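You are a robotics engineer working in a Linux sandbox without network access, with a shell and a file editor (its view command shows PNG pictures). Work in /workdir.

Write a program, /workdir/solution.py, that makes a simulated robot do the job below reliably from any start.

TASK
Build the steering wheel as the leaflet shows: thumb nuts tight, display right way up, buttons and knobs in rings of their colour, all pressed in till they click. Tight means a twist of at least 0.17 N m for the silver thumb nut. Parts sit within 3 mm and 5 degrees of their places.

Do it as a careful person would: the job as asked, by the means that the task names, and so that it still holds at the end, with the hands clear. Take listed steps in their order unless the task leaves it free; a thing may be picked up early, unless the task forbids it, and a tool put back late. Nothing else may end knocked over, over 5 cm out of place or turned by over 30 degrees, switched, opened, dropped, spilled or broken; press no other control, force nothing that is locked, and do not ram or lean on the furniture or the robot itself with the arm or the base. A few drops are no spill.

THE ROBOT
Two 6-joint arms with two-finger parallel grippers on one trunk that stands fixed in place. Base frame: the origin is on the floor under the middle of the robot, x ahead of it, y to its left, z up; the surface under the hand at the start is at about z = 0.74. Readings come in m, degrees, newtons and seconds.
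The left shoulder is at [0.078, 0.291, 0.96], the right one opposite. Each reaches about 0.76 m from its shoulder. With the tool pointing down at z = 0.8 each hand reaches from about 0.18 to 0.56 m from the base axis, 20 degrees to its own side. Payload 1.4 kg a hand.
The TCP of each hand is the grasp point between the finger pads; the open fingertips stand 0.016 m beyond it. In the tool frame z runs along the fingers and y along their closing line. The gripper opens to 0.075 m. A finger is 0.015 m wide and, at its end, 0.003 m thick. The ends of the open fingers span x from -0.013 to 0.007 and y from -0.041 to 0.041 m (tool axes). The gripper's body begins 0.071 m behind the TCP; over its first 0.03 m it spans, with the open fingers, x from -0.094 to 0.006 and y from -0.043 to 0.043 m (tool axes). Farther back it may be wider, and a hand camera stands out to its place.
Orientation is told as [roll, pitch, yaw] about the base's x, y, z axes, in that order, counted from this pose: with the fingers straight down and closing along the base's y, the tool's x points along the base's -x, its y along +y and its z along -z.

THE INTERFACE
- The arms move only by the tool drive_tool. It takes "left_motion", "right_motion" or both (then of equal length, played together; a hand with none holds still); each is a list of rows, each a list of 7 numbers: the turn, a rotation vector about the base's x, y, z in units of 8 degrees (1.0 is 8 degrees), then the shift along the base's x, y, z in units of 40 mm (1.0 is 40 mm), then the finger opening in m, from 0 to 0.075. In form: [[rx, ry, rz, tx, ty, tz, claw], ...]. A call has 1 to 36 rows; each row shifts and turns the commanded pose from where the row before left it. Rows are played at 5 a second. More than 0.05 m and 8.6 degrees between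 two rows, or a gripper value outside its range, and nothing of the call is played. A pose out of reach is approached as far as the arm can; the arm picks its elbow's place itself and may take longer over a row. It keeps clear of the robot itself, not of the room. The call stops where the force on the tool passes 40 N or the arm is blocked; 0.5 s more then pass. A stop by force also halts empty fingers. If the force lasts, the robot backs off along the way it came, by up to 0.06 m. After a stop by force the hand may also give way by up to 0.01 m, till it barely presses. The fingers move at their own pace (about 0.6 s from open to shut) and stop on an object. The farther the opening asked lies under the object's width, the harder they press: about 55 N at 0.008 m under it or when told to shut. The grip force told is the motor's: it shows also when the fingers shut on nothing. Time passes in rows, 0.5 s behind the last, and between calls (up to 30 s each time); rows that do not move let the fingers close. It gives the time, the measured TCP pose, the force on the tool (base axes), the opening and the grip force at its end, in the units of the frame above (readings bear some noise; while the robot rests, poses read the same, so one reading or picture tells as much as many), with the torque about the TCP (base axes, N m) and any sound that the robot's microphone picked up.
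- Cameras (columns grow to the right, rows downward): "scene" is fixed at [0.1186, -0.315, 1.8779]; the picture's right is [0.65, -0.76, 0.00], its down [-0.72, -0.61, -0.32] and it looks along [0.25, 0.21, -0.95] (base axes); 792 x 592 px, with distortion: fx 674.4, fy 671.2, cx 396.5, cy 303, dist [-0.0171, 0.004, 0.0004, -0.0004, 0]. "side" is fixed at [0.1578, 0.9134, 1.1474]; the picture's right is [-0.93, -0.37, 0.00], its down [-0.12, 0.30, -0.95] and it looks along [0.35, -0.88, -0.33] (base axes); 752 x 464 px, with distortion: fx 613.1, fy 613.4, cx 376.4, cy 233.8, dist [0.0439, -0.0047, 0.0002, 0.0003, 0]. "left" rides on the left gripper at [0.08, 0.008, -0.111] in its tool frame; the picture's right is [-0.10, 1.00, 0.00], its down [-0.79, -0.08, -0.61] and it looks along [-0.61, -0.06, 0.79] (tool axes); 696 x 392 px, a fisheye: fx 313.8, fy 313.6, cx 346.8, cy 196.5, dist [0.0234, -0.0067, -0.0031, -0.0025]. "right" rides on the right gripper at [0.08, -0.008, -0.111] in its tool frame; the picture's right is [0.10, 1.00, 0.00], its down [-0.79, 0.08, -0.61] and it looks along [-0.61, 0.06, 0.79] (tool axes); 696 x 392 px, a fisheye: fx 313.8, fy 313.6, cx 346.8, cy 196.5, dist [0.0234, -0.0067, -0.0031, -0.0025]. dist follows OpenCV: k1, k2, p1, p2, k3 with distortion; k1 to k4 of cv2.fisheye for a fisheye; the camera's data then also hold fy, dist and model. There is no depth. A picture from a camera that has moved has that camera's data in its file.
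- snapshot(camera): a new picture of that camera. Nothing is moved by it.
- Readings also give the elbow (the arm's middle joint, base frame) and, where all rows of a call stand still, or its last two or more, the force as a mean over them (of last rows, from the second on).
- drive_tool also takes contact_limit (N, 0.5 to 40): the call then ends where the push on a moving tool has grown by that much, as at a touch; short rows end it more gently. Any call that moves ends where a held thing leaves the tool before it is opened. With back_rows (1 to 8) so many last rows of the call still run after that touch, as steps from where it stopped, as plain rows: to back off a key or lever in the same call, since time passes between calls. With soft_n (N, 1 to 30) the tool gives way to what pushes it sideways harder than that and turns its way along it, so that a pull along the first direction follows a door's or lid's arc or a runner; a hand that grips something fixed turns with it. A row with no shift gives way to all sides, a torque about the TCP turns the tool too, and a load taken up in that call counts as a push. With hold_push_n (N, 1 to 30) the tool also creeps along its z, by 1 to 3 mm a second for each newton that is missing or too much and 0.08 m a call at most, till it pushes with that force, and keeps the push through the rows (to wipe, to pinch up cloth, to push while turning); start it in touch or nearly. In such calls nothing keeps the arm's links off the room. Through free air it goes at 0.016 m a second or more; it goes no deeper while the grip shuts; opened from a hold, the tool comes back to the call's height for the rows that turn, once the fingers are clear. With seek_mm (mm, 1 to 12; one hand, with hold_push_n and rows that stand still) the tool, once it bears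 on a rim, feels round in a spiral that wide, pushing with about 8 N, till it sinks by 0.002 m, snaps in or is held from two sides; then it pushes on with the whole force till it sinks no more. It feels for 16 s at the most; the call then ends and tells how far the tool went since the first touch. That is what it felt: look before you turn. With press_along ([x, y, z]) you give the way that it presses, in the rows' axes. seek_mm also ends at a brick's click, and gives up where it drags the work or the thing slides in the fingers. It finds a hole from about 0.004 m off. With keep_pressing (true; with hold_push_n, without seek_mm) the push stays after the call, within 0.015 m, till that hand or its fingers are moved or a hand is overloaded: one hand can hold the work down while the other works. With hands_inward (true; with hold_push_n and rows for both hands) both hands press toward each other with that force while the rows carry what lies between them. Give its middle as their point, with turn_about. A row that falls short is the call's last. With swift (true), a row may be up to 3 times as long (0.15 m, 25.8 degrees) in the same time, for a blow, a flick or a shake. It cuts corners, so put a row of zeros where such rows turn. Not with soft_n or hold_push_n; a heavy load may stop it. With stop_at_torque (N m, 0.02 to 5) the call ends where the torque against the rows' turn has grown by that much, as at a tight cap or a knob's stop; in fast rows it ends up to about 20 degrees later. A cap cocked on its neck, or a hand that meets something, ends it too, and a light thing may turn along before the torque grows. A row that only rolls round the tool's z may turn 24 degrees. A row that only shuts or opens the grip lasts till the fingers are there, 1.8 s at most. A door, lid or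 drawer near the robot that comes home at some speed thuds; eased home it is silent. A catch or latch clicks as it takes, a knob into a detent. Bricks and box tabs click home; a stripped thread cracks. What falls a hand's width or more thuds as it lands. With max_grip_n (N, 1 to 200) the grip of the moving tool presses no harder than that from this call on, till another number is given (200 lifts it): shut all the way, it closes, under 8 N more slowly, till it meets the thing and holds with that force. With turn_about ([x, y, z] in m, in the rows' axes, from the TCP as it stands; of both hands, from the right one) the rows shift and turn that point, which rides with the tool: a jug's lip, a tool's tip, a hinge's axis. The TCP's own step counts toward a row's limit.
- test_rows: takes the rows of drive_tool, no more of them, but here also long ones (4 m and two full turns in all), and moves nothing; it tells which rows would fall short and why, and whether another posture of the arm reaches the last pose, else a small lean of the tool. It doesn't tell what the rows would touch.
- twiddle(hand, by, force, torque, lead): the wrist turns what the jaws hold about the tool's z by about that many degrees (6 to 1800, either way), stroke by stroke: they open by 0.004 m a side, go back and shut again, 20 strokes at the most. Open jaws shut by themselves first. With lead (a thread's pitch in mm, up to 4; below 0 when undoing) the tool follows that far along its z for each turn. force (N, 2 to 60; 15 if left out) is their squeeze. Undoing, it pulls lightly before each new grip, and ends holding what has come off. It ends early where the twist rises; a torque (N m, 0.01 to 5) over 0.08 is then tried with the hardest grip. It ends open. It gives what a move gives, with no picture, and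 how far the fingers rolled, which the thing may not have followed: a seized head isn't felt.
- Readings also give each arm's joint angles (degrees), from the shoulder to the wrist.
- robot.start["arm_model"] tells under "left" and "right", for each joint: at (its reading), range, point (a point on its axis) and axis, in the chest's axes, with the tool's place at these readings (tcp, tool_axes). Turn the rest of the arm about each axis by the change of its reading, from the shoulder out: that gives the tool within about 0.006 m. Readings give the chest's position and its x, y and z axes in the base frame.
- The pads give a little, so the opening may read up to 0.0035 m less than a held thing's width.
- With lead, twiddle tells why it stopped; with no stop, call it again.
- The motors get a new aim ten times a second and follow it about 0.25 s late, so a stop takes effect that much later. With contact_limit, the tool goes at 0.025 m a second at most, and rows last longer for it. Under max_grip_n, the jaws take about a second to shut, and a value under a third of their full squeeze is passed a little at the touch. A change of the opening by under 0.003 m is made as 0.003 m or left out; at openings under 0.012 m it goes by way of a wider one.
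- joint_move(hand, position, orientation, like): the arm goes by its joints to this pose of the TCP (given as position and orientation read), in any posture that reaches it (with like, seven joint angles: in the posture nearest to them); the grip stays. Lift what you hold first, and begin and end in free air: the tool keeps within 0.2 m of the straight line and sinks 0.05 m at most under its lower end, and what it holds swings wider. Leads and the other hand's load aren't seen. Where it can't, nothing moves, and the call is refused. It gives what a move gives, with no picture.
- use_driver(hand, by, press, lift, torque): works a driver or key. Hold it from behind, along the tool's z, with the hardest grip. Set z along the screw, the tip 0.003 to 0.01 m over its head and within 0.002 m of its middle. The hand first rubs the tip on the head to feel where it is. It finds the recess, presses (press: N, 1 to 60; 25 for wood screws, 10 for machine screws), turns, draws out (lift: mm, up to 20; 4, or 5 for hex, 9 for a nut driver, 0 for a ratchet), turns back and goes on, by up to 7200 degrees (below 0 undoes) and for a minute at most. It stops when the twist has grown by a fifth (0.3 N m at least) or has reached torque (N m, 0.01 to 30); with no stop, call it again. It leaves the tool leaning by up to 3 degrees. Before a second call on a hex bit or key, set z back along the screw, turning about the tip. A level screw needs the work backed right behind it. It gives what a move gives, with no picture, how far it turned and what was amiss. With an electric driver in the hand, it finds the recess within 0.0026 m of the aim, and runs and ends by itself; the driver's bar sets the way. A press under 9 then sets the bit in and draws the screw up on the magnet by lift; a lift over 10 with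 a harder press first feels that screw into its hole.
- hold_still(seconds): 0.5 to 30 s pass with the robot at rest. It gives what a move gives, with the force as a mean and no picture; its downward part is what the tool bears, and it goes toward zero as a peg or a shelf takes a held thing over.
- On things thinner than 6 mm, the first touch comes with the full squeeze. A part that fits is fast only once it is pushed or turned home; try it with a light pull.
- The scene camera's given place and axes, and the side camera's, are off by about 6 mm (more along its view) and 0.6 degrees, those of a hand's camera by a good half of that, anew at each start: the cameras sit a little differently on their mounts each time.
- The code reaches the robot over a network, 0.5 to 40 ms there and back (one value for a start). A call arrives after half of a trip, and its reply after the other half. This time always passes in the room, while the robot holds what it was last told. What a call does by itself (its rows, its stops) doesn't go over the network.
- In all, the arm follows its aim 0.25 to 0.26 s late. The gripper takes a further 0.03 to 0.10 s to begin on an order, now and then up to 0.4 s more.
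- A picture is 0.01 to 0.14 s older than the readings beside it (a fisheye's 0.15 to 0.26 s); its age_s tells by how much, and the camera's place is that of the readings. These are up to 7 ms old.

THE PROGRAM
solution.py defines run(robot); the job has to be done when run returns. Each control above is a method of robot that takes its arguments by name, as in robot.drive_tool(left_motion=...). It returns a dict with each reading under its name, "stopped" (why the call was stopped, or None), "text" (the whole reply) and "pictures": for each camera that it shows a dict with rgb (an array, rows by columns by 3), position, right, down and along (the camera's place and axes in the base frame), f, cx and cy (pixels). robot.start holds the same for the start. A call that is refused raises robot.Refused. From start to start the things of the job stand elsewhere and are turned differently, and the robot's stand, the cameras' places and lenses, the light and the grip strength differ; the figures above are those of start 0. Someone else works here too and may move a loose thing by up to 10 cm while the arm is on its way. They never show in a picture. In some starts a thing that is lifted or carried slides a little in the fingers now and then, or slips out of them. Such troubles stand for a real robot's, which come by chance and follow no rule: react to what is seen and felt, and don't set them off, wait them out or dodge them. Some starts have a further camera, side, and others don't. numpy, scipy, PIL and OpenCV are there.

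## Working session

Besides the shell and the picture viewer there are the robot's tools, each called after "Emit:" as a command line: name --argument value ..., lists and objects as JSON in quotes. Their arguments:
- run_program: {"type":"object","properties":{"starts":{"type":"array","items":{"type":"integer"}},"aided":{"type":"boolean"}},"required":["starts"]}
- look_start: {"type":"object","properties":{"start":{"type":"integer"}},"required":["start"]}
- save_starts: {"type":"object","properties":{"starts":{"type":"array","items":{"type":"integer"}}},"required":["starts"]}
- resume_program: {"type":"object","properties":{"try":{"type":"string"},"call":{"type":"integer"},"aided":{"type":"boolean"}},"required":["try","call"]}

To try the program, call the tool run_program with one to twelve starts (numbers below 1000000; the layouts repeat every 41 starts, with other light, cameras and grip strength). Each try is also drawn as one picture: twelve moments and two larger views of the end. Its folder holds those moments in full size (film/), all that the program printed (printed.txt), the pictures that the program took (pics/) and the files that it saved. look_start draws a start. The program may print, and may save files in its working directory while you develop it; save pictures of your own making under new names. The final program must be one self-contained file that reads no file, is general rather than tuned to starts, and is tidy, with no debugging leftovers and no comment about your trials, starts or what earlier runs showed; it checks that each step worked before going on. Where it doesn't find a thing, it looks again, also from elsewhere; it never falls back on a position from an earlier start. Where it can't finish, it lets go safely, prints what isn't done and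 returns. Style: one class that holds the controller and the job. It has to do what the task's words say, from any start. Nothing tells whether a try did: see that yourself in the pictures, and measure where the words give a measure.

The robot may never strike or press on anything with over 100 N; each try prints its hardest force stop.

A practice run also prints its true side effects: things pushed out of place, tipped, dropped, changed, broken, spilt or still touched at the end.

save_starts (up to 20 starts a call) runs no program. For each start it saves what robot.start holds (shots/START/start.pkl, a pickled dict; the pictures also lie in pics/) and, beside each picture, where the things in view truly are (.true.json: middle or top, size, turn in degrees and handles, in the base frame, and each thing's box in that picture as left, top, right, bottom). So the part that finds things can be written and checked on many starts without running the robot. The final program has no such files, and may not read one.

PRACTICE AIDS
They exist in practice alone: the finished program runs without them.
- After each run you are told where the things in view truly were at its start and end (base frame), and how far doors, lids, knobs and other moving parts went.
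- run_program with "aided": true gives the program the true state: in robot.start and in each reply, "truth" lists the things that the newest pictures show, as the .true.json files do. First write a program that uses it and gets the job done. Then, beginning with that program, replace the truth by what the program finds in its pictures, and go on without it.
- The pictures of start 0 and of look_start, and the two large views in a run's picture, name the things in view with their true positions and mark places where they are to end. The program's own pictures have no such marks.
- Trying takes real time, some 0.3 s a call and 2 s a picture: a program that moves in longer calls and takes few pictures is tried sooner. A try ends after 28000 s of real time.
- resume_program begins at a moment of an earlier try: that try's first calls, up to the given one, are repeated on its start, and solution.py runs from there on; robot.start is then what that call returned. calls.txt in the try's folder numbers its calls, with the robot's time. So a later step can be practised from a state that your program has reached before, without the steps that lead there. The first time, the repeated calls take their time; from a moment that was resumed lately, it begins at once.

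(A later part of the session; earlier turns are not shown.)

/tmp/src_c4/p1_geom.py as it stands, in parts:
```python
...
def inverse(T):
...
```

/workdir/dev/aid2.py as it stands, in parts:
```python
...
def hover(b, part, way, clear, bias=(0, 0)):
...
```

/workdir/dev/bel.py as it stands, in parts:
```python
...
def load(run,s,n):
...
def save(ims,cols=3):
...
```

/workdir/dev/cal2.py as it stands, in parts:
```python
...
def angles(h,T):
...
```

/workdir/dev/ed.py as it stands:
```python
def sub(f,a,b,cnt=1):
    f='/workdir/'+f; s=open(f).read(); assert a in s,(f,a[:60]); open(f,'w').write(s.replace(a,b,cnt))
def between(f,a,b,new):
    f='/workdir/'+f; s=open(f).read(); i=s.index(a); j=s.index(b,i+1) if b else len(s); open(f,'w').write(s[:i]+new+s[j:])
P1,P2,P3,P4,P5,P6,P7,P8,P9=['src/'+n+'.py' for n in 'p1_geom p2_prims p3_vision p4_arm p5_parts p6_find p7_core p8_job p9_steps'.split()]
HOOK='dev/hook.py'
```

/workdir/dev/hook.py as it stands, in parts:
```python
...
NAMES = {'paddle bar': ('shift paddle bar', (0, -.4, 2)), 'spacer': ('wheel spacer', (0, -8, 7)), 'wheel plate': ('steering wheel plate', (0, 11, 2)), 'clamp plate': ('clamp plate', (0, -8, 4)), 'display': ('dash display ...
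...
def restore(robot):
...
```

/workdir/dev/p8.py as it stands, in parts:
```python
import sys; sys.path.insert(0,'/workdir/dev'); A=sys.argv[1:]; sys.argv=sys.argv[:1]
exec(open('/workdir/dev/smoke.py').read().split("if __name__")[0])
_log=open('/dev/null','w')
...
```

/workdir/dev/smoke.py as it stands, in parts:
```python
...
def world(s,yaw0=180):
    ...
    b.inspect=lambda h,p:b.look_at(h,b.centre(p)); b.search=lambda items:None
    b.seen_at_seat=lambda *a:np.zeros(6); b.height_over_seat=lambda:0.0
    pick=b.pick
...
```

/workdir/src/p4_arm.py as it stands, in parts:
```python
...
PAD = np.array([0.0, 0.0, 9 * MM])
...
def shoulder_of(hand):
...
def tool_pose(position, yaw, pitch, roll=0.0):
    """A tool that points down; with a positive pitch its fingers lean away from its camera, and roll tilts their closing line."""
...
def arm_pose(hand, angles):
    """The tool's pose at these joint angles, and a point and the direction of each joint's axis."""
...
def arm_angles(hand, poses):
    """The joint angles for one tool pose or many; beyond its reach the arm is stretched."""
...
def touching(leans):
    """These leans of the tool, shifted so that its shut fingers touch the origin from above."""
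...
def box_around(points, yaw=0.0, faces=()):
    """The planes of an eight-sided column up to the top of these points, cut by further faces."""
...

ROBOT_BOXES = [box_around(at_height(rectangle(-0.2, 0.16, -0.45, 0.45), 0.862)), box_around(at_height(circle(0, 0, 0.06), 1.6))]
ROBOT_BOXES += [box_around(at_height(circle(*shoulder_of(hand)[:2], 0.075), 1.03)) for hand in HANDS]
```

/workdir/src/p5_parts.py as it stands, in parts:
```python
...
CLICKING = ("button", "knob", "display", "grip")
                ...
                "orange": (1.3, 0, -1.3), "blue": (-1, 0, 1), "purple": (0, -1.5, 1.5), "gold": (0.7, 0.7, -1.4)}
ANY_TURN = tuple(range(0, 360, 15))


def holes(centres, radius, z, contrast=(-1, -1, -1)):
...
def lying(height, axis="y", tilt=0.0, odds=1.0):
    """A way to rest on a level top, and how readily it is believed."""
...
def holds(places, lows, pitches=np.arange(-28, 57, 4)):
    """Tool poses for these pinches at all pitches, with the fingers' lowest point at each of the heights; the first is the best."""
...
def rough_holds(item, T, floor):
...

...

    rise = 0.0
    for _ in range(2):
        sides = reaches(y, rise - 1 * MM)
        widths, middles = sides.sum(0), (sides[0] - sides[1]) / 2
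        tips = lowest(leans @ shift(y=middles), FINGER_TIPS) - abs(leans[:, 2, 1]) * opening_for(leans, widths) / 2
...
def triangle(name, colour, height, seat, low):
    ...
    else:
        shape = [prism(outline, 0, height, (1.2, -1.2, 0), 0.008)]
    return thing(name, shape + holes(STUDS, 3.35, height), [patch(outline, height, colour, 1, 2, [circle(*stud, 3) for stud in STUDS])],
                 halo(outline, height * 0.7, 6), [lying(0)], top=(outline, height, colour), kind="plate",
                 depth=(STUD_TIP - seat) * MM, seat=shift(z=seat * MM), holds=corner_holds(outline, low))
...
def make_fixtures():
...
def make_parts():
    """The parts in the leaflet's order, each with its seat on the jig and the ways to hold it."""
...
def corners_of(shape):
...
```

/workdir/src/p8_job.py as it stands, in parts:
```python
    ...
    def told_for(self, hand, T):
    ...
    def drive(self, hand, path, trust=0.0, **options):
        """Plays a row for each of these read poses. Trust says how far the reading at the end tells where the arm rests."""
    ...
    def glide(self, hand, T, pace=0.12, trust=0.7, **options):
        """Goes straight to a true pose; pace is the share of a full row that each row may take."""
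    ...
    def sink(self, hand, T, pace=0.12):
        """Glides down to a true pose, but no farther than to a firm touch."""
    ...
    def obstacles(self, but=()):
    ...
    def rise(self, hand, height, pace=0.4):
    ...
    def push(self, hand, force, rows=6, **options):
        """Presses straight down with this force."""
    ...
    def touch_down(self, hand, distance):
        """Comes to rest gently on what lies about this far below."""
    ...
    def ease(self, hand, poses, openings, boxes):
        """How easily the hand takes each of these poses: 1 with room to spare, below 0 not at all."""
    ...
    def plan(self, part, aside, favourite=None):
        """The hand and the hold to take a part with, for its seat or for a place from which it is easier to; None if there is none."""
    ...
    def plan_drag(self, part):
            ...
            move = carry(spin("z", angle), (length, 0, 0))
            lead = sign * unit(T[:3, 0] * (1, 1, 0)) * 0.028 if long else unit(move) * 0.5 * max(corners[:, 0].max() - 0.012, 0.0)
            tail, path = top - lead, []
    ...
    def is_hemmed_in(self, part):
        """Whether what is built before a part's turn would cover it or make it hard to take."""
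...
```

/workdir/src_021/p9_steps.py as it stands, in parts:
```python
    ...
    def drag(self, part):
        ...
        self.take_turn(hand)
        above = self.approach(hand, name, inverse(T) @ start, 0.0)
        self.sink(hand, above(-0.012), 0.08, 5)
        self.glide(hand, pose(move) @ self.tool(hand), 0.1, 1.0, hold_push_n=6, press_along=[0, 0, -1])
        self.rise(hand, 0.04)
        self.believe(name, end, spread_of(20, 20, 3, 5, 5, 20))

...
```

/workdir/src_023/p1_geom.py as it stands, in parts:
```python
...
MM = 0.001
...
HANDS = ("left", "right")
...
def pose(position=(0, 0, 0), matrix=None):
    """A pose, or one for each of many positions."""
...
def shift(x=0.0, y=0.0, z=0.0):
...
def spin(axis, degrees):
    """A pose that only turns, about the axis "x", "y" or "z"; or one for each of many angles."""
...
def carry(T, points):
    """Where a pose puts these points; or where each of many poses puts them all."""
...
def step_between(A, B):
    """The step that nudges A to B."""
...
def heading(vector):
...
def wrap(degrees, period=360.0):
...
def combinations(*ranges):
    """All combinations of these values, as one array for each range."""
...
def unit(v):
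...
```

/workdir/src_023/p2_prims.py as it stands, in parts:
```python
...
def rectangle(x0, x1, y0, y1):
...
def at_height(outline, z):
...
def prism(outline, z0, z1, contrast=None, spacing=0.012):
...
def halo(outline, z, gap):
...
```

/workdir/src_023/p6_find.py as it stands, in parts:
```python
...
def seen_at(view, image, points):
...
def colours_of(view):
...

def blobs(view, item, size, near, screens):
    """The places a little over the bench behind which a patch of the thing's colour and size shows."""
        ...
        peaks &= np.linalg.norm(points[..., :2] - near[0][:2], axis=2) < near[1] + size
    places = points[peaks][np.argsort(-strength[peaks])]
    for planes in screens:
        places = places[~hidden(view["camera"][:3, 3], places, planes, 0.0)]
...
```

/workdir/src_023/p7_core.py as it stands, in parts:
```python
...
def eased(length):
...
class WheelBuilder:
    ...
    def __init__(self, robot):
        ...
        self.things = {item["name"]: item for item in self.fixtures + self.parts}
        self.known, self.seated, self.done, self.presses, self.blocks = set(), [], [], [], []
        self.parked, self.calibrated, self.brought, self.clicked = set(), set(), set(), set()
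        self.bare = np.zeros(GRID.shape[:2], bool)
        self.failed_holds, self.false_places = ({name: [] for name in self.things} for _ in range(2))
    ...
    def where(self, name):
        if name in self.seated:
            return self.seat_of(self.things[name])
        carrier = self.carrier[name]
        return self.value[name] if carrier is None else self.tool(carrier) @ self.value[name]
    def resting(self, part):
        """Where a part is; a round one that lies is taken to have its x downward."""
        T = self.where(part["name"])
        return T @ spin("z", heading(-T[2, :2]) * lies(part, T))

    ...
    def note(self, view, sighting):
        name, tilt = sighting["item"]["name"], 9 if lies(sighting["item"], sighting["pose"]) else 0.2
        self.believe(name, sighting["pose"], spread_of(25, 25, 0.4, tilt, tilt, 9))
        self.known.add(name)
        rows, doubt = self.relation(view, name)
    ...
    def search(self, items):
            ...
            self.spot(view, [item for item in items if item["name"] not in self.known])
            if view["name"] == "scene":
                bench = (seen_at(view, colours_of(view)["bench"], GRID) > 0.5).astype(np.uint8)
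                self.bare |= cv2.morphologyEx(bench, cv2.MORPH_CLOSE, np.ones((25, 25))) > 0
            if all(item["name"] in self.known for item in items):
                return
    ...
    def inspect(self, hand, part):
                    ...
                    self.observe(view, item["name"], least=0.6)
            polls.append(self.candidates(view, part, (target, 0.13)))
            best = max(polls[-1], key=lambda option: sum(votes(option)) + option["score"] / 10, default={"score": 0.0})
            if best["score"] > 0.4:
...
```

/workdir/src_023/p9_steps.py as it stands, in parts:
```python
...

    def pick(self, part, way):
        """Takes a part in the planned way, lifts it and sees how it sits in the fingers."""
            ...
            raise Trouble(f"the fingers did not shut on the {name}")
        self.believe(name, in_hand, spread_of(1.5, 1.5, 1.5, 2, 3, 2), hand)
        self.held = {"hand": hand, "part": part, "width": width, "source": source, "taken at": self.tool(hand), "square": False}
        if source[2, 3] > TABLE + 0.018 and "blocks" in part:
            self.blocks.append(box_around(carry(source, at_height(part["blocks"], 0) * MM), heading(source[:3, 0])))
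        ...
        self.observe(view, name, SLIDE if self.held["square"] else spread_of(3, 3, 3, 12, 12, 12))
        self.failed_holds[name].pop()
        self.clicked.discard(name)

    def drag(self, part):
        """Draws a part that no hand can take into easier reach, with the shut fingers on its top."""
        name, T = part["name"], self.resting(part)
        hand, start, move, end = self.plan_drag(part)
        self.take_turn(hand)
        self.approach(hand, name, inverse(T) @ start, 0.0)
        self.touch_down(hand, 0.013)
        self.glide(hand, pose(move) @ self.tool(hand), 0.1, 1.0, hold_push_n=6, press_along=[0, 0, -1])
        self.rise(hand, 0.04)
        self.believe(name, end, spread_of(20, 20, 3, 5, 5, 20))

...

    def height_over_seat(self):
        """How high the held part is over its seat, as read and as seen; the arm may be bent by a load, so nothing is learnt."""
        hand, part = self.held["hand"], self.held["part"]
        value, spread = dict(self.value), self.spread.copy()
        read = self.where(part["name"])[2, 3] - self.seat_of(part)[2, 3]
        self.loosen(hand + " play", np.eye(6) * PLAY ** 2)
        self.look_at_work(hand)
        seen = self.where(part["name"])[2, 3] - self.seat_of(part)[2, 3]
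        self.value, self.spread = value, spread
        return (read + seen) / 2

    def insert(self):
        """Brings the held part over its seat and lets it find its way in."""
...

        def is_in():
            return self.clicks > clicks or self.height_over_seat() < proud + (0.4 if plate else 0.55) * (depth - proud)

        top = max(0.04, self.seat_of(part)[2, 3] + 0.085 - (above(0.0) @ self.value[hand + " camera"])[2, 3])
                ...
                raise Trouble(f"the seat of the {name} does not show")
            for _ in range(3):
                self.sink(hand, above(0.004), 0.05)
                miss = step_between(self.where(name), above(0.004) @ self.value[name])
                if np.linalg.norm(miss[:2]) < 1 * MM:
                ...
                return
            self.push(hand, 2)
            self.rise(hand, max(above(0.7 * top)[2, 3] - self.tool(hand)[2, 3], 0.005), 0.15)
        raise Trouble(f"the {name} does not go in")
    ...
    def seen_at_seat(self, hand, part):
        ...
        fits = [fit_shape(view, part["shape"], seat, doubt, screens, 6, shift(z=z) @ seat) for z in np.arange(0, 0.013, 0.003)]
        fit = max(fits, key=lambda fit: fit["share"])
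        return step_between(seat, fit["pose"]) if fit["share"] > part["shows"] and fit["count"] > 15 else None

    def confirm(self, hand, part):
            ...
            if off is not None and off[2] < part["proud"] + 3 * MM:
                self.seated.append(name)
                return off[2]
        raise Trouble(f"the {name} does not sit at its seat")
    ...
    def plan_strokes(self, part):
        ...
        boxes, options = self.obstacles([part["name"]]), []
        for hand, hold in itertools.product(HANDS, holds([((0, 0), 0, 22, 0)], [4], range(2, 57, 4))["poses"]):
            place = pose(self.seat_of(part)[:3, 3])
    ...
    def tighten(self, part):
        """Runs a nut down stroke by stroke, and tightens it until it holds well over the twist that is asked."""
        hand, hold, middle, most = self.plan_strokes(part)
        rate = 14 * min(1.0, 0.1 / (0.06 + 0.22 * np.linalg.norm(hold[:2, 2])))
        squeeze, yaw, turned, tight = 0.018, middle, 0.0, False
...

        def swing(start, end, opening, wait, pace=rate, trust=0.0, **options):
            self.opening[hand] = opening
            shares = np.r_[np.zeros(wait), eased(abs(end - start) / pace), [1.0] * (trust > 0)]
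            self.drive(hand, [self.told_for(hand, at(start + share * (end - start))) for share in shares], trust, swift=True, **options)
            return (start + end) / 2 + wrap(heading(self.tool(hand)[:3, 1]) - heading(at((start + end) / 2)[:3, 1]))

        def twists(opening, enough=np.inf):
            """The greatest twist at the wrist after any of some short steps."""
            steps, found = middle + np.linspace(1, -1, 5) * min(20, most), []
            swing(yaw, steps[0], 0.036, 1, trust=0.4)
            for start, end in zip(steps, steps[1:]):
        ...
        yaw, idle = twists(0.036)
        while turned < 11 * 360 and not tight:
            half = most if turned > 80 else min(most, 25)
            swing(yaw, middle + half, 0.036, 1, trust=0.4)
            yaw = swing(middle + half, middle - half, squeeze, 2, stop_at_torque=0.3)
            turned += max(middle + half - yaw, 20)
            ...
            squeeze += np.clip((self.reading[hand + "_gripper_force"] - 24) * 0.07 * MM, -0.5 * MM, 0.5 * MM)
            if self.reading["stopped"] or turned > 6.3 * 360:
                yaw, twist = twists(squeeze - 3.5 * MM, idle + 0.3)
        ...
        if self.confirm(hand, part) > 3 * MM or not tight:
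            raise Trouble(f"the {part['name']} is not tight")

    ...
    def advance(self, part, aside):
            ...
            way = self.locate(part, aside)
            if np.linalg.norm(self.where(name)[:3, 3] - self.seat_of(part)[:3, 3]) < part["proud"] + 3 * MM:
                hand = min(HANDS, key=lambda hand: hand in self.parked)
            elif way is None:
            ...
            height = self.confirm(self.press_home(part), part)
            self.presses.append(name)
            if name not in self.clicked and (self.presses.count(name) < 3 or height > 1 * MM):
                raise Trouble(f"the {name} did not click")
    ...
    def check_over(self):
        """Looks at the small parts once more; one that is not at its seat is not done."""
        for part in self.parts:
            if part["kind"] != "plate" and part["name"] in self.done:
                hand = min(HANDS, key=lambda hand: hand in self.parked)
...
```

View /workdir/v/a.png

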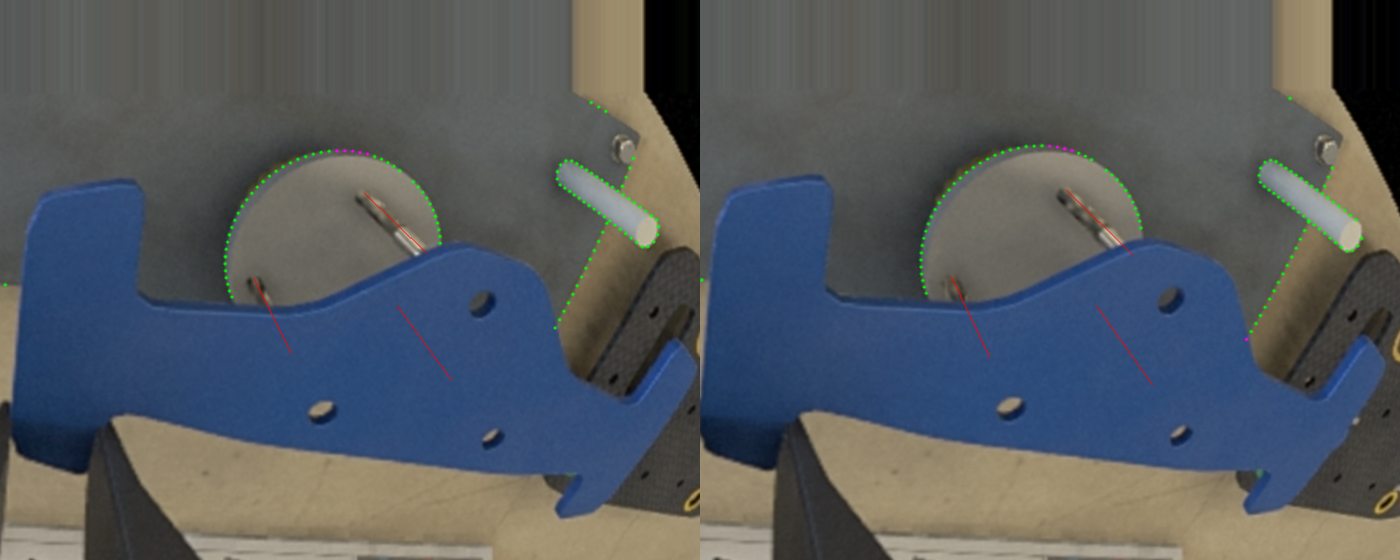

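```bash
cd /workdir && python - <<'E'
import sys; sys.path.insert(0,'dev')
from ed import *
# ---- parts
sub(P5,'''                 halo(outline, height * 0.7, 6), [lying(0)], top=(outline, height, colour), kind="plate",''',
'''                 halo(outline, height * 0.7, 6), [lying(0), *on_edge], top=(outline, height, colour), kind="plate",''')
sub(P5,'''        shape = [prism(outline, 0, height, (1.2, -1.2, 0), 0.008)]
''','''        shape = [prism(outline, 0, height, (1.2, -1.2, 0), 0.008)]
    on_edge = [(shift(z=gap * MM) @ spin("x", 90) @ spin("z", yaw), 0.65) for gap, yaw in ((19.3, 180), (24.9, 53.1), (24.9, -53.1))]
''')
sub(P5,'''ANY_TURN = tuple(range(0, 360, 15))
''','''ANY_TURN = tuple(range(0, 360, 15))
NUT_OVERTURNED = shift(z=12.5 * MM) @ spin("y", 180)
''')
# ---- finding
sub(P6,'''def blobs(view, item, size, near, screens):''','''def bench_top(view):
    """The cells of the grid that lie well within the bench's outline in a view of all of it."""
    bench = cv2.morphologyEx((seen_at(view, colours_of(view)["bench"], GRID) > 0.5).astype(np.uint8), cv2.MORPH_OPEN, np.ones((5, 5)))
    top = cv2.fillConvexPoly(np.zeros_like(bench), cv2.convexHull(np.argwhere(bench)[:, ::-1].astype(np.int32)), 1) if bench.any() else bench
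    return cv2.erode(top, np.ones((9, 9)))


def blobs(view, item, size, near, screens):''')
sub(P6,'''    places = points[peaks][np.argsort(-strength[peaks])]
''','''    if view["name"] == "scene":
        strength *= np.maximum(bench_top(view), 0.0 if "seat" in item else 0.4)
    places = points[peaks & (strength > 0)][np.argsort(-strength[peaks & (strength > 0)])]
''')
# ---- core
sub(P7,'''        self.known, self.seated, self.done, self.presses, self.blocks = set(), [], [], [], []
        self.parked, self.calibrated, self.brought, self.clicked = set(), set(), set(), set()
''','''        self.known, self.seated, self.done, self.efforts, self.blocks = set(), {}, [], [], []
        self.parked, self.calibrated, self.brought, self.clicked, self.overturned = set(), set(), set(), set(), set()
''')
sub(P7,'''        """Where a part is; a round one that lies is taken to have its x downward."""
        T = self.where(part["name"])
''','''        """Where a part is, also a nut that only looks the right way up; a round part that lies is taken to have its x downward."""
        T = self.where(part["name"]) @ (NUT_OVERTURNED if part["name"] in self.overturned else np.eye(4))
''')
sub(P7,'''        self.believe(name, sighting["pose"], spread_of(25, 25, 0.4, tilt, tilt, 9))
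''','''        if sighting["item"].get("kind") == "nut" and name in self.value and sighting["pose"][:3, 2] @ self.where(name)[:3, 2] < -0.7:
            self.overturned ^= {name}
        self.believe(name, sighting["pose"], spread_of(25, 25, 0.4, tilt, tilt, 9))
''')
sub(P7,'''            polls.append(self.candidates(view, part, (target, 0.13)))
''','''            polls.append([option for option in self.candidates(view, part, (target, 0.13)) if option["share"] >= 0.45 * (part["kind"] in CLICKING)])
''')
# ---- steps
sub(P9,'''        self.believe(name, in_hand, spread_of(1.5, 1.5, 1.5, 2, 3, 2), hand)
''','''        self.believe(name, in_hand, spread_of(1.5, 1.5, 1.5, 2, 3, 2), hand)
        self.overturned.discard(name)
''')
sub(P9,'''        self.failed_holds[name].pop()
        self.clicked.discard(name)
''','''        self.failed_holds[name].pop()
        self.clicked.discard(name)
        under_robot = ROBOT_FRONT + 0.015 - carry(self.where(name), corners_of(part["shape"]))[:, 0].min()
        if under_robot > 0:
            self.glide(hand, shift(under_robot) @ self.tool(hand), 0.3)
''')
sub(P4,"ROBOT_BOXES = [box_around(at_height(rectangle(-0.2, 0.16, -0.45, 0.45), 0.862))","ROBOT_FRONT = 0.16\nROBOT_BOXES = [box_around(at_height(rectangle(-0.2, ROBOT_FRONT, -0.45, 0.45), 0.862))")
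between(P9,'''        self.approach(hand, name, inverse(T) @ start, 0.0)
''','''        self.rise(hand, 0.04)
        self.believe(name, end''','''        above = self.approach(hand, name, inverse(T) @ start, 0.0)
        self.hover(hand, lambda: shift(z=5 * MM) @ above(0.0))
        self.touch_down(hand, 0.005)
        self.glide(hand, pose(1.15 * move) @ self.tool(hand), 0.1, 1.0, hold_push_n=5, press_along=[0, 0, -1])
''')
sub(P9,'''    def pick(self, part, way):''','''    def hover(self, hand, T):
        """Creeps up to a true pose until the readings agree with it, and gives the step that is left."""
        for _ in range(3):
            self.sink(hand, T, 0.05)
            miss = step_between(self.tool(hand) @ pose(PAD), T @ pose(PAD))
            if np.linalg.norm(miss[:2]) < 1 * MM:
                break
        return miss

    def pick(self, part, way):''')
sub(P9,"self.hover(hand, lambda: shift(z=5 * MM) @ above(0.0))","self.hover(hand, shift(z=5 * MM) @ above(0.0), PAD)")
sub(P9,'''    def hover(self, hand, T):
        """Creeps up to a true pose until the readings agree with it, and gives the step that is left."""''','''    def hover(self, hand, T, point):
        """Creeps up to a true pose until this point on the tool is over its place, and gives the step that is left there."""''')
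sub(P9,"step_between(self.tool(hand) @ pose(PAD), T @ pose(PAD))","step_between(self.tool(hand) @ pose(point), T @ pose(point))")
between(P9,'    def height_over_seat(self):','    def insert(self):','''    def height_over_seat(self):
        """How high the held part is over its seat, as read and as seen; the arm may be bent by a load, so nothing is learnt."""
        hand, part = self.held["hand"], self.held["part"]
        value, spread = dict(self.value), self.spread.copy()
        read = step_between(self.seat_of(part), self.where(part["name"]))
        self.loosen(hand + " play", np.eye(6) * PLAY ** 2)
        self.look_at_work(hand)
        seen = step_between(self.seat_of(part), self.where(part["name"]))
        self.value, self.spread = value, spread
        return (read[2] + seen[2]) / 2 if np.linalg.norm(seen[:2]) < 8 * MM else np.inf

''')
sub(P9,'''        def is_in():
            return self.clicks > clicks or self.height_over_seat() < proud + (0.4 if plate else 0.55) * (depth - proud)
''','''        def is_in(share):
            return self.clicks > clicks or self.height_over_seat() < proud + share * (depth - proud)
''')
between(P9,'''            for _ in range(3):
                self.sink(hand, above(0.004), 0.05)''','''            self.push(hand, 2)
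            self.rise(hand, max(above''','''            aside = shift(*self.random.normal(0, 1.3 * MM, 2) * (plate and width > 5))
            miss = self.hover(hand, aside @ above(0.004), self.value[name][:3, 3])
            if np.linalg.norm(miss[:2]) > 4 * MM or np.linalg.norm(miss[3:]) > math.radians(9):
                raise Trouble(f"the {name} cannot be brought over its seat")
            self.touch_down(hand, depth - proud + 0.004)
            if is_in(0.35):
                return
            self.push(hand, 8, 2, seek_mm=width)
            if is_in(0.4 if plate else 0.55):
                return
''')
sub(P9,'''        fit = max(fits, key=lambda fit: fit["share"])
        return step_between(seat, fit["pose"]) if fit["share"] > part["shows"] and fit["count"] > 15 else None
''','''        fits = [fit for fit in fits if fit["share"] > part["shows"] and fit["count"] > 15 and fit["pose"][2, 3] > seat[2, 3] - 4.5 * MM]
        return step_between(seat, max(fits, key=lambda fit: fit["share"])["pose"]) if fits else None
''')
sub(P9,'''        if name in self.seated:
            self.seated.remove(name)
''','''        self.seated.pop(name, None)
''')
sub(P9,'''                self.seated.append(name)
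''','''                self.seated[name] = off[2]
''')
sub(P9,'holds([((0, 0), 0, 22, 0)], [4], range(2, 57, 4))','holds([((0, 0), 0, 22, 0)], [5.5], range(2, 57, 4))')
sub(P9,'''        hand, hold, middle, most = self.plan_strokes(part)
''','''        name, to_go = part["name"], self.seated[part["name"]] / MM * 360
        if to_go < 2 * 360 and name not in self.efforts:
            del self.seated[name]
            self.overturned.add(name)
            raise Trouble(f"the {name} went on upside down")
        hand, hold, middle, most = self.plan_strokes(part)
''')
between(P9,'''        def swing(start, end, opening, wait''','''        def twists(opening''','''        def swing(start, end, opening, wait, pace=rate, trust=0.0, **options):
            """Turns the hand about the nut; open fingers go a little higher, clear of the clamp plate."""
            self.opening[hand] = opening
            shares = np.r_[np.zeros(wait), eased(abs(end - start) / pace), [1.0, 1.0] * (trust > 0)]
            lifts = np.r_[np.full(len(shares) - 2, 4 * MM), 0, 0] * (trust > 0)
            path = [self.told_for(hand, shift(z=lift) @ at(start + share * (end - start))) for share, lift in zip(shares, lifts)]
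            self.drive(hand, path, trust, swift=True, **options)
            return (start + end) / 2 + wrap(heading(self.tool(hand)[:3, 1]) - heading(at((start + end) / 2)[:3, 1]))

''')
sub(P9,'lifts = np.r_[np.full(len(shares) - 2, 4 * MM), 0, 0] * (trust > 0)','lifts = np.where(np.arange(len(shares)) < len(shares) - 2, 4 * MM * (trust > 0), 0.0)')
sub(P9,"swing(yaw, steps[0], 0.036, 1, trust=0.4)","swing(yaw, steps[0], 0.036, 2, trust=0.4)")
sub(P9,"swing(yaw, middle + half, 0.036, 1, trust=0.4)","swing(yaw, middle + half, 0.036, 2, trust=0.4)")
sub(P9,'''        while turned < 11 * 360 and not tight:
''','''        self.efforts.append(name)
        while turned < to_go + 4.5 * 360 and not tight:
''')
sub(P9,"stop_at_torque=0.3)","stop_at_torque=0.24)")
sub(P9,'''if self.reading["stopped"] or turned > 6.3 * 360:''','''if self.reading["stopped"] or turned > min(to_go, 6.3 * 360):''')
sub(P9,'''            raise Trouble(f"the {part['name']} is not tight")''','''            raise Trouble(f"the {name} is not tight")''')
sub(P9,'''            if np.linalg.norm(self.where(name)[:3, 3] - self.seat_of(part)[:3, 3]) < part["proud"] + 3 * MM:
''','''            if np.linalg.norm(self.where(name)[:3, 3] - self.seat_of(part)[:3, 3]) < part["proud"] + 3 * MM and name not in self.overturned:
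''')
sub(P9,'''            self.presses.append(name)
            if name not in self.clicked and (self.presses.count(name) < 3''','''            self.efforts.append(name)
            if name not in self.clicked and (self.efforts.count(name) < 3''')
sub(P9,'''            if part["kind"] != "plate" and part["name"] in self.done:''','''            if part["kind"] in CLICKING and part["name"] in self.done:''')
sub(P9,'"""Looks at the small parts once more;','"""Looks at the pressed parts once more;')
sub(P9,'''        for _ in range(3):
            self.touch_down(self.held["hand"], 0.06)
''','''        for _ in range(2):
            self.touch_down(self.held["hand"], 0.08)
''')
sub(P8,'unit(move) * 0.5 * max(corners[:, 0].max() - 0.012, 0.0)','unit(move) * 0.5 * max(corners[:, 0].max() - 0.024, 0.0)')
E
sed -n 120,150p dev/hook.py; cat build.py; python - <<'E'
import sys; sys.path.insert(0,'/workdir/dev')
from core import *
p=make_parts()[1]
for T in p['rests']: print(carry(T,corners_of(p['shape']))[:,2].min()*1e3, np.sort(carry(T,corners_of(p['shape']))[:,2])[:6].round(4)*1e3)
E
```

```text
_W.work_on = _work2
_over = _W.check_over
def _over2(self):
    gone = [n for n in self.done if _state['fails'].get(n, 0) >= MAXFAIL]; self.done = [n for n in self.done if n not in gone]; _over(self); self.done += gone
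_W.check_over = _over2
_hemmed = _W.is_hemmed_in
_W.is_hemmed_in = lambda self, part: not self.seated and _hemmed(self, part)
def restore(robot):
    import base64, zlib
    d = pickle.loads(zlib.decompress(base64.b64decode(STATE))); _state['calls'] = d.pop('calls')
    b = WheelBuilder.__new__(WheelBuilder); b.__dict__.update(d); b.robot = _Spy(robot); _state['b'] = b
    b.fixtures, b.parts = make_fixtures(), make_parts(); b.things = {i['name']: i for i in b.fixtures + b.parts}; b.survey = lambda: None
    return b
def run(robot):
    try: (restore(robot) if STATE else WheelBuilder(robot)).run()
    except Exception: say(traceback.format_exc()); raise
    say('END t%.0f' % _state['time'])
import sys,glob,base64,zlib
"""build.py [dev script ... @state.pkl]: joins the sources; with a script, adds the practice hooks and that script"""
s=''.join(open(f).read() for f in sorted(glob.glob('/workdir/src/p*.py')))
for f in sys.argv[1:]:
    if f==sys.argv[1]: s+='\n\n'+open('/workdir/dev/hook.py').read()
    if f.startswith('@'): s+='\n\nSTATE = '+repr(base64.b64encode(zlib.compress(open(f[1:],'rb').read())))+'\n'
    elif '=' in f: s+='\n'+f+'\n'
    elif f!='-': s+='\n\n'+open(f).read()
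open('/workdir/solution.py','w').write(s)
0.0 [0. 0. 0. 0. 0. 0.]
0.04999999999999796 [0.  0.  0.  0.1 0.1 0.1]
0.10606872867964523 [0.1 0.1 0.1 0.1 0.1 0.1]
0.10606872867964176 [0.1 0.1 0.1 0.1 0.1 0.1]
```

```bash
cd /workdir && python - <<'E'
import sys; sys.path.insert(0,'dev')
from ed import *
sub(HOOK,"    b.fixtures, b.parts = make_fixtures(), make_parts(); b.things","    if isinstance(b.seated, list): b.seated = {n: .0065 for n in b.seated}; b.efforts = b.presses; b.overturned = set()\n    b.fixtures, b.parts = make_fixtures(), make_parts(); b.things")
sub('/workdir/dev/smoke.py',"b.seen_at_seat=lambda *a:np.zeros(6);","b.seen_at_seat=lambda h,p:np.r_[0,0,.0065*(p['kind']=='nut' and p['name'] not in b.efforts),0,0,0];")
E
(python dev/smoke.py 39 1 3 > /tmp/sm0.txt 2>&1 &) ; python dev/smoke.py 13 40 26 > /tmp/sm1.txt 2>&1; sleep 15; cat /tmp/sm0.txt /tmp/sm1.txt; ls runs/023_start54/c00*.pkl runs/023_start50/c00*.pkl runs/023_start80/c00*.pkl
```

```text
Trouble: the thumb nut 1 went on upside down.
Trouble: the thumb nut 2 went on upside down.
Trouble: the thumb nut 3 went on upside down.
Trouble: the thumb nut 1 went on upside down.
Trouble: the thumb nut 2 went on upside down.
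Trouble: the thumb nut 3 went on upside down.
Trouble: the thumb nut 1 went on upside down.
Trouble: the thumb nut 2 went on upside down.
Trouble: the thumb nut 3 went on upside down.
Trouble: the thumb nut 1 went on upside down.
Trouble: the thumb nut 2 went on upside down.
Trouble: the thumb nut 3 went on upside down.
GIVE UP thumb nut 1
GIVE UP thumb nut 2
GIVE UP thumb nut 3
The steering wheel is built.
39 robot time 1321 calls 645 cpu 113
Trouble: the thumb nut 1 went on upside down.
Trouble: the thumb nut 2 went on upside down.
Trouble: the thumb nut 3 went on upside down.
Trouble: the thumb nut 1 went on upside down.
Trouble: the thumb nut 2 went on upside down.
Trouble: the thumb nut 3 went on upside down.
Trouble: the thumb nut 1 went on upside down.
Trouble: the thumb nut 2 went on upside down.
Trouble: the thumb nut 3 went on upside down.
Trouble: the thumb nut 1 went on upside down.
Trouble: the thumb nut 2 went on upside down.
Trouble: the thumb nut 3 went on upside down.
GIVE UP thumb nut 1
GIVE UP thumb nut 2
GIVE UP thumb nut 3
The steering wheel is built.
1 robot time 1249 calls 1268 cpu 189
Trouble: the thumb nut 1 went on upside down.
Trouble: the thumb nut 2 went on upside down.
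Trouble: the thumb nut 3 went on upside down.
Trouble: the thumb nut 1 went on upside down.
Trouble: the thumb nut 2 went on upside down.
Trouble: the thumb nut 3 went on upside down.
Trouble: the thumb nut 1 went on upside down.
Trouble: the thumb nut 2 went on upside down.
Trouble: the thumb nut 3 went on upside down.
Trouble: the thumb nut 1 went on upside down.
Trouble: the thumb nut 2 went on upside down.
Trouble: the thumb nut 3 went on upside down.
GIVE UP thumb nut 1
GIVE UP thumb nut 2
GIVE UP thumb nut 3
The steering wheel is built.
13 robot time 1375 calls 661 cpu 188
Trouble: the thumb nut 1 went on upside down.
Trouble: the thumb nut 2 went on upside down.
Trouble: the thumb nut 3 went on upside down.
Trouble: the thumb nut 1 went on upside down.
Trouble: the thumb nut 2 went on upside down.
Trouble: the thumb nut 3 went on upside down.
Trouble: the thumb nut 1 went on upside down.
Trouble: the thumb nut 2 went on upside down.
Trouble: the thumb nut 3 went on upside down.
Trouble: the thumb nut 1 went on upside down.
Trouble: the thumb nut 2 went on upside down.
Trouble: the thumb nut 3 went on upside down.
GIVE UP thumb nut 1
GIVE UP thumb nut 2
GIVE UP thumb nut 3
The steering wheel is built.
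40 robot time 1334 calls 1304 cpu 95
Trouble: the thumb nut 1 went on upside down.
Trouble: the thumb nut 2 went on upside down.
Trouble: the thumb nut 3 went on upside down.
Trouble: the thumb nut 1 went on upside down.
Trouble: the thumb nut 2 went on upside down.
Trouble: the thumb nut 3 went on upside down.
Trouble: the thumb nut 1 went on upside down.
Trouble: the thumb nut 2 went on upside down.
Trouble: the thumb nut 3 went on upside down.
Trouble: the thumb nut 1 went on upside down.
Trouble: the thumb nut 2 went on upside down.
Trouble: the thumb nut 3 went on upside down.
GIVE UP thumb nut 1
GIVE UP thumb nut 2
GIVE UP thumb nut 3
The steering wheel is built.
26 robot time 1365 calls 1961 cpu 133
runs/023_start50/c0003.pkl
runs/023_start50/c0029.pkl
runs/023_start50/c0062.pkl
runs/023_start50/c0096.pkl
runs/023_start54/c0003.pkl
runs/023_start54/c0021.pkl
runs/023_start54/c0032.pkl
runs/023_start54/c0045.pkl
runs/023_start54/c0058.pkl
runs/023_start54/c0081.pkl
runs/023_start80/c0003.pkl
runs/023_start80/c0029.pkl
runs/023_start80/c0041.pkl
runs/023_start80/c0064.pkl
runs/023_start80/c0093.pklTraceback (most recent call last):
  File "<stdin>", line 4, in <module>
  File "/workdir/dev/ed.py", line 2, in sub
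    f='/workdir/'+f; s=open(f).read(); assert a in s,(f,a[:60]); open(f,'w').write(s.replace(a,b,cnt))
                       ~~~~^^^
FileNotFoundError: [Errno 2] No such file or directory: '/workdir//workdir/dev/smoke.py'
```

```bash
cd /workdir && python - <<'E'
import sys; sys.path.insert(0,'dev')
from ed import *
sub('dev/smoke.py',"b.seen_at_seat=lambda *a:np.zeros(6);","b.seen_at_seat=lambda h,p:np.r_[0,0,.0065*(p['kind']=='nut' and p['name'] not in b.efforts),0,0,0];")
E
grep -v "    d \|look_at_work\|height_over" /tmp/smoke/log13.txt | grep -m1 -A42 "upside down" | grep -A9 "==== thumb nut 1" | cut -c1-150 | head -30
cat > dev/probe/drag.py <<'E'
def run(robot):
    b = restore(robot)
    p = b.things[PART]
    for _ in range(TIMES):
        b.work_on(p, aside=True)
        if not b.is_hemmed_in(p) and (b.plan(p, False) or {'cost': 9})['cost'] < 3: break
    b.attempt(b.locate, p, True)
E
python build.py dev/probe/drag.py @runs/023_start54/c0032.pkl PART='"clamp plate"' TIMES=3
```

```text
[155] ==== thumb nut 1  t323
[155]   plan -> right cost 2.45 tool [ 542 -177  827   12   44    4] rel pitch 136 w23.2 ROUGH 77 -4
[156]   plan -> right cost 2.45 tool [ 542 -177  827   12   44    4] rel pitch 136 w23.2 ROUGH 77 -4
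[162]   plan_load -> sqTrue w21.0 place [346  54 753 -40 103] tool [348  52 760 -40 -33   0]
[162]   lay_down 
[165]   release 
[167] ==== thumb nut 1  t345
[167]   plan -> right cost 0.59 tool [335  63 755 140 -33   0] rel pitch 70 w22.0 seat
[168]   plan -> right cost 0.59 tool [335  63 755 140 -33   0] rel pitch 70 w22.0 seat
[174]   plan_load -> sqTrue w21.0 seat
[180]   release 
[182] TROUBLE in tighten the thumb nut 1 went on upside down
[182]   recover 
[183] ==== thumb nut 2  t380
[183]   plan -> right cost 2.45 tool [ 541 -123  827   24   44   -4] rel pitch 136 w23.1 ROUGH 66 4
[184]   plan -> right cost 2.45 tool [ 541 -123  827   24   44   -4] rel pitch 136 w23.1 ROUGH 66 4
```

Emit:
resume_program --try "023_start54" --call 32 --aided true

```text
start 54: the program ran to its end; ended at 102 s after 31 calls; force stops 0; side effects: none; picture: runs/025_start54/film.png
truly, at the start (base frame, m): shift paddle bar middle [0.364, 0.185, 0.764], turned -78.0 degrees; wheel spacer middle [0.388, -0.372, 0.747], turned 63.0 degrees; steering wheel plate middle [0.581, 0.156, 0.764], turned -89.0 degrees; clamp plate middle [0.745, -0.576, 0.744], turned 84.0 degrees; silver thumb nut middle [0.388, -0.07, 0.746], turned 109.0 degrees; silver thumb nut middle [0.395, -0.14, 0.746], turned -120.0 degrees; silver thumb nut middle [0.411, -0.279, 0.746], turned 63.0 degrees; red push button middle [0.396, -0.218, 0.749], turned -49.0 degrees; yellow push button middle [0.295, -0.027, 0.749], turned 12.0 degrees; white push button middle [0.298, -0.181, 0.749], turned 47.0 degrees; green push button middle [0.271, -0.074, 0.749], turned 87.0 degrees; orange push button middle [0.284, -0.288, 0.749], turned -36.0 degrees; blue push button middle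 [0.284, -0.114, 0.749], turned -61.0 degrees; purple rotary knob middle [0.514, -0.472, 0.755], turned -89.0 degrees; gold rotary knob middle [0.514, -0.532, 0.755], turned -89.0 degrees; dash display middle [0.7, -0.452, 0.752], turned -165.0 degrees
truly, at the end (base frame, m): shift paddle bar middle [0.364, 0.185, 0.764], turned -78.0 degrees; wheel spacer middle [0.388, -0.372, 0.747], turned 63.0 degrees; steering wheel plate middle [0.581, 0.156, 0.764], turned -89.0 degrees; clamp plate middle [0.745, -0.576, 0.744], turned 84.0 degrees; silver thumb nut middle [0.388, -0.07, 0.746], turned 109.0 degrees; silver thumb nut middle [0.395, -0.14, 0.746], turned -120.0 degrees; silver thumb nut middle [0.411, -0.279, 0.746], turned 63.0 degrees; red push button middle [0.396, -0.218, 0.749], turned -49.0 degrees; yellow push button middle [0.295, -0.027, 0.749], turned 12.0 degrees; white push button middle [0.298, -0.181, 0.749], turned 47.0 degrees; green push button middle [0.271, -0.074, 0.749], turned 87.0 degrees; orange push button middle [0.284, -0.288, 0.749], turned -36.0 degrees; blue push button middle [0.284, -0.114, 0.749], turned -61.0 degrees; purple rotary knob middle [0.514, -0.472, 0.755], turned -89.0 degrees; gold rotary knob middle [0.514, -0.532, 0.755], turned -89.0 degrees; dash display middle [0.7, -0.452, 0.752], turned -165.0 degrees
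Trouble: no hand reaches the clamp plate.
Trouble: no hand reaches the clamp plate.
Trouble: no hand reaches the clamp plate.
```

```bash
cd /workdir && cat > dev/ck.py <<'E'
from core import *
def ck(run,s,n):
    d=pickle.load(open(glob.glob(f'/workdir/runs/*{run}_start{s}')[0]+f'/c{n:04d}.pkl','rb')); b=WheelBuilder.__new__(WheelBuilder); b.__dict__.update(d)
    if isinstance(b.seated,list): b.seated={n:.0065 for n in b.seated}; b.efforts=b.presses; b.overturned=set()
    b.fixtures,b.parts=make_fixtures(),make_parts(); b.things={i['name']:i for i in b.fixtures+b.parts}; return b
def showtool(T): return np.r_[T[:3, 3] * 1e3, wrap(heading(T[:3, 1]) - 90), math.degrees(math.atan2(-T[2, 0], -T[2, 2])), math.degrees(math.asin(T[2, 1]))].round().astype(int)
E
cat > /tmp/t.py <<'E'
import sys; sys.path.insert(0,'/workdir/dev')
from ck import *
b=ck('023',54,45); p=b.things['clamp plate']; h='right'
print(np.degrees(b.joint_error(h)).round(1), (b.tool(h)[:3,3]-arm_pose(h,b.angles[h])[0][:3,3])*1e3)
b=ck('023',54,32); c=b.centre(p); out=unit((c-shoulder_of(h))*(1,1,0)); print(c, np.linalg.norm((c-shoulder_of(h))[:2]))
for name,leans in (('coarse',touching(tool_pose((0,0,0),*combinations(range(0,360,15),range(-20,51,10),range(-70,71,10))))),('fine',touching(tool_pose((0,0,0),*combinations(range(0,360,5),range(-20,61,5),range(-70,71,3)))))):
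  for back in (0,6,12,18,24):
    P=pose(c-out*back*MM)@leans; e=b.ease(h,P,0.0,b.obstacles([p['name']])); i=e.argmax(); print(name,back,e[i].round(2),showtool(P[i]),np.degrees(arm_angles(h,P[i])-b.joint_error(h)).round())
E
python /tmp/t.py; grep -m3 "bel-true" runs/023_start54/log.txt | cut -c1-200;  dev/L 025 54 32 45 200 | grep -v " d r"
```

```text
[ 1.4 -1.2  1.4 -4.3 -0.9 -0.5] [10.60227735  9.8185788  20.01430265]
[ 0.78494013 -0.57970696  0.74809141] 0.7770290710910538
coarse 0 -1.23 [ 789 -569  758    0  -20  -60] [-11.  96. -78.  99. -58.  15.]
coarse 6 -1.23 [ 783 -567  758    0  -20  -60] [-11.  96. -78.  99. -58.  15.]
coarse 12 -0.35 [ 760 -571  756  -75   50   70] [-22. 100. -64. -19. -14.  79.]
coarse 18 -0.01 [ 755 -568  756 -120   10   70] [-21.  95. -58. -12. -18.  94.]
coarse 24 -0.02 [ 750 -563  756  -90   50   70] [-18.  97. -58. -19. -33.  84.]
fine 0 -1.23 [ 789 -569  757    0  -20  -64] [-11.  96. -78. 101. -62.  19.]
fine 6 -1.23 [ 783 -567  757    0  -20  -64] [-11.  96. -78. 101. -62.  19.]
fine 12 -0.36 [ 760 -571  756  -70   55   68] [-22. 100. -64. -19. -15.  76.]
fine 18 -0.0 [ 754 -569  756   35   55  -70] [-25.  98. -58. -23.  26. -78.]
fine 24 0.16 [ 750 -567  757 -125    0   65] [-23.  92. -55.  -6. -11.  96.]
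[3]    spot s clamp plate 0.94 p0.98 e0.93 r0 [ 731 -561  740   84    0] | true [ 745 -576  744] y84 t0 bel-true [-6.1 14.2  0. ] y84 t0
[3]    spot s spacer 0.91 p0.91 e1.02 r0 [ 377 -356  740   64    0] | true [ 388 -372  747] y63 t0 bel-true [-3.7 12.6 -0. ] y64 t0
[3]    spot s paddle bar 0.75 p0.95 e0.57 r0 [359 196 762 -78   0] | true [364 185 764] y-78 t0 bel-true [-5.1 10.6 -0. ] y-78 t0
[32] ==== clamp plate aside t0
[32] plan -> None
[37] spot r clamp plate 0.53 p0.62 e0.73 r0 [783 -579 740 85 0] | true [745 -576 744] y84 t0 bel-true [46.1 -3.4 0.1] y85 t0
[42] plan -> None
[42] drag 
[42] TROUBLE in plan_drag no hand reaches the clamp plate
[42] recover 
[43] ==== clamp plate aside t77
[43] plan -> None
```

```bash
cd /workdir && cat > dev/tcperr.py <<'E'
import sys; sys.path.insert(0,'/workdir/dev')
from core import *
exec(open('/workdir/dev/hook.py').read().split("NAMES = ")[1].split("def show")[0].join(["NAMES = ",""]))
np.set_printoptions(precision=1,suppress=True,linewidth=200)
rows=[]
for d in sorted(glob.glob('/workdir/runs/023_*')):
    for f in sorted(glob.glob(d+'/s[0-9]*.pkl')):
        x=pickle.load(open(f,'rb')); B=x['belief']; h=x['name']
        if h not in HANDS: continue
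        for n,c in B['carrier'].items():
            if c==h and n in NAMES and 'plate' not in n and 'bar' not in n:
                e=B['value'][h+' offset']+B['value'][h+' play']; T=arm_pose(h,B['angles'][h]+e)[0]; told=arm_pose(h,B['angles'][h])[0]
                P=carry(T@B['value'][n],np.array(NAMES[n][1])*MM); L=[t for t in x['truth'] if t['name']==NAMES[n][0]]
                if not L: continue
                t=min(L,key=lambda t:np.linalg.norm(P-t['centre'])); off=np.array(t['centre'])-P
                if np.linalg.norm(off)<.045: rows.append((int(d.split('start')[1]),h=='left',*B['angles'][h],*(T[:3,3]-told[:3,3]),*(T[:3,3]+off-told[:3,3]),*e))
R=np.array(rows); np.save('/tmp/tcperr.npy',R)
for s in np.unique(R[:,0]):
    for h in (0,1):
        r=R[(R[:,0]==s)&(R[:,1]==h)]
        if len(r)>4: print(int(s),'RL'[h],len(r),'believed',np.median(r[:,8:11],0)*1e3,'sd',r[:,8:11].std(0)*1e3,'true',np.median(r[:,11:14],0)*1e3,'sd',r[:,11:14].std(0)*1e3,'joints',np.degrees(np.median(r[:,14:20],0)))
E
python dev/tcperr.py
```

```text
41 R 6 believed [-2.1 -6.1 -3.1] sd [0.8 3.4 1.1] true [ 1.2 -5.2 -2.8] sd [0.3 3.2 1. ] joints [-0.9  0.2  0.4  0.8  1.1  1.4]
43 R 45 believed [1.8 0.  0.8] sd [1.5 1.4 1.7] true [-0.3  0.3  0.3] sd [3.7 1.6 2.1] joints [ 0.3 -0.4  0.7 -1.1 -1.4 -0.5]
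43 L 32 believed [-1.   3.  -1.7] sd [1.4 1.7 0.9] true [-2.6  2.9 -2.2] sd [4.8 5.  3.6] joints [ 0.8 -0.2  0.6 -0.4 -1.2 -1.7]
44 R 78 believed [-16.  -14.3  -5.2] sd [5.2 7.6 8.6] true [ 1.4 -8.8 -5. ] sd [5.  7.6 7.8] joints [-1.4  0.6 -0.2  5.2  1.4 -0.1]
44 L 5 believed [-10.9   5.9 -20.5] sd [2.  1.4 7.3] true [  7.3   8.1 -19.7] sd [0.9 1.7 6.2] joints [-0.   0.9 -0.3  4.3  0.5 -0.2]
50 R 62 believed [-6.6 -4.4 -3.7] sd [1.6 3.1 2.3] true [ 0.4 -4.7 -3.9] sd [1.8 3.5 2.9] joints [-0.2  0.   0.6  1.3  0.6 -2.5]
50 L 15 believed [-8.   2.5 -0.5] sd [1.4 2.1 3.3] true [ 0.8  2.2 -1.5] sd [1.8 2.7 3. ] joints [-0.4  0.   0.3  1.7  1.   1.2]
54 R 6 believed [10.5  7.5  1.1] sd [1.9 1.4 1.1] true [-3.1  0.9  2.6] sd [1.3 1.4 0.9] joints [ 1.  -0.8  1.1 -4.4 -1.  -0.9]
65 R 57 believed [-3.5  3.6 -0.2] sd [1.7 2.1 1.4] true [-0.2  0.  -0.3] sd [1.2 1.5 1.5] joints [ 1.  -0.6  0.8 -0.4 -1.3 -0.3]
65 L 24 believed [-2.4 11.1 -6.3] sd [2.6 1.6 3.5] true [ 2.9  9.9 -5.3] sd [2.2 3.  3.3] joints [ 0.9  0.2  0.4  2.5  0.2 -1.5]
67 R 42 believed [ -6.6 -10.3  -8. ] sd [3.1 2.6 5.8] true [ 0.3 -4.6 -8.4] sd [2.3 3.8 5.8] joints [-0.3 -0.2  1.1  1.8 -1.5  1.2]
67 L 47 believed [-6.8 -6.8 -2.4] sd [2.5 2.5 2.4] true [-0.7 -0.  -3.3] sd [2.1 1.9 2.1] joints [-1.2 -0.2  0.4  0.5  1.4 -2.2]
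68 R 23 believed [ 6.9 10.5  6.7] sd [3.3 2.9 3.5] true [-3.6  6.8  5.5] sd [1.9 3.3 3.5] joints [ 1.3 -0.9  1.  -3.5 -2.1 -0.2]
68 L 58 believed [ 2.1 -1.6 -1.1] sd [1.8 3.5 1.8] true [-3.   1.1 -1. ] sd [2.6 1.9 2.3] joints [ 0.6  0.3 -0.1 -0.8 -1.4 -2. ]
80 R 110 believed [-2.2 16.9  3.2] sd [4.  4.2 1.8] true [-0.4  0.6  2.4] sd [2.1 2.2 4. ] joints [ 1.8 -0.3  0.5 -1.8 -0.4 -1.3]
80 L 14 believed [  0.2  25.  -18.9] sd [3.  3.5 8. ] true [  2.2  10.8 -19.3] sd [1.9 3.  9. ] joints [ 2.3  1.  -0.6  4.  -1.2  2.1]
81 R 101 believed [ -3.7 -29.3 -13.1] sd [7.9 5.3 7.8] true [  2.   -7.2 -14.4] sd [4.2 6.1 7.1] joints [-2.3  1.5 -1.6  5.8 -1.2 -1.3]
81 L 11 believed [ -6.3 -23.8   8.4] sd [3.3 4.2 1.9] true [-6.   1.4  8.8] sd [2.2 1.4 2.2] joints [-1.9 -1.2  1.9 -3.2 -0.7 -1. ]
```

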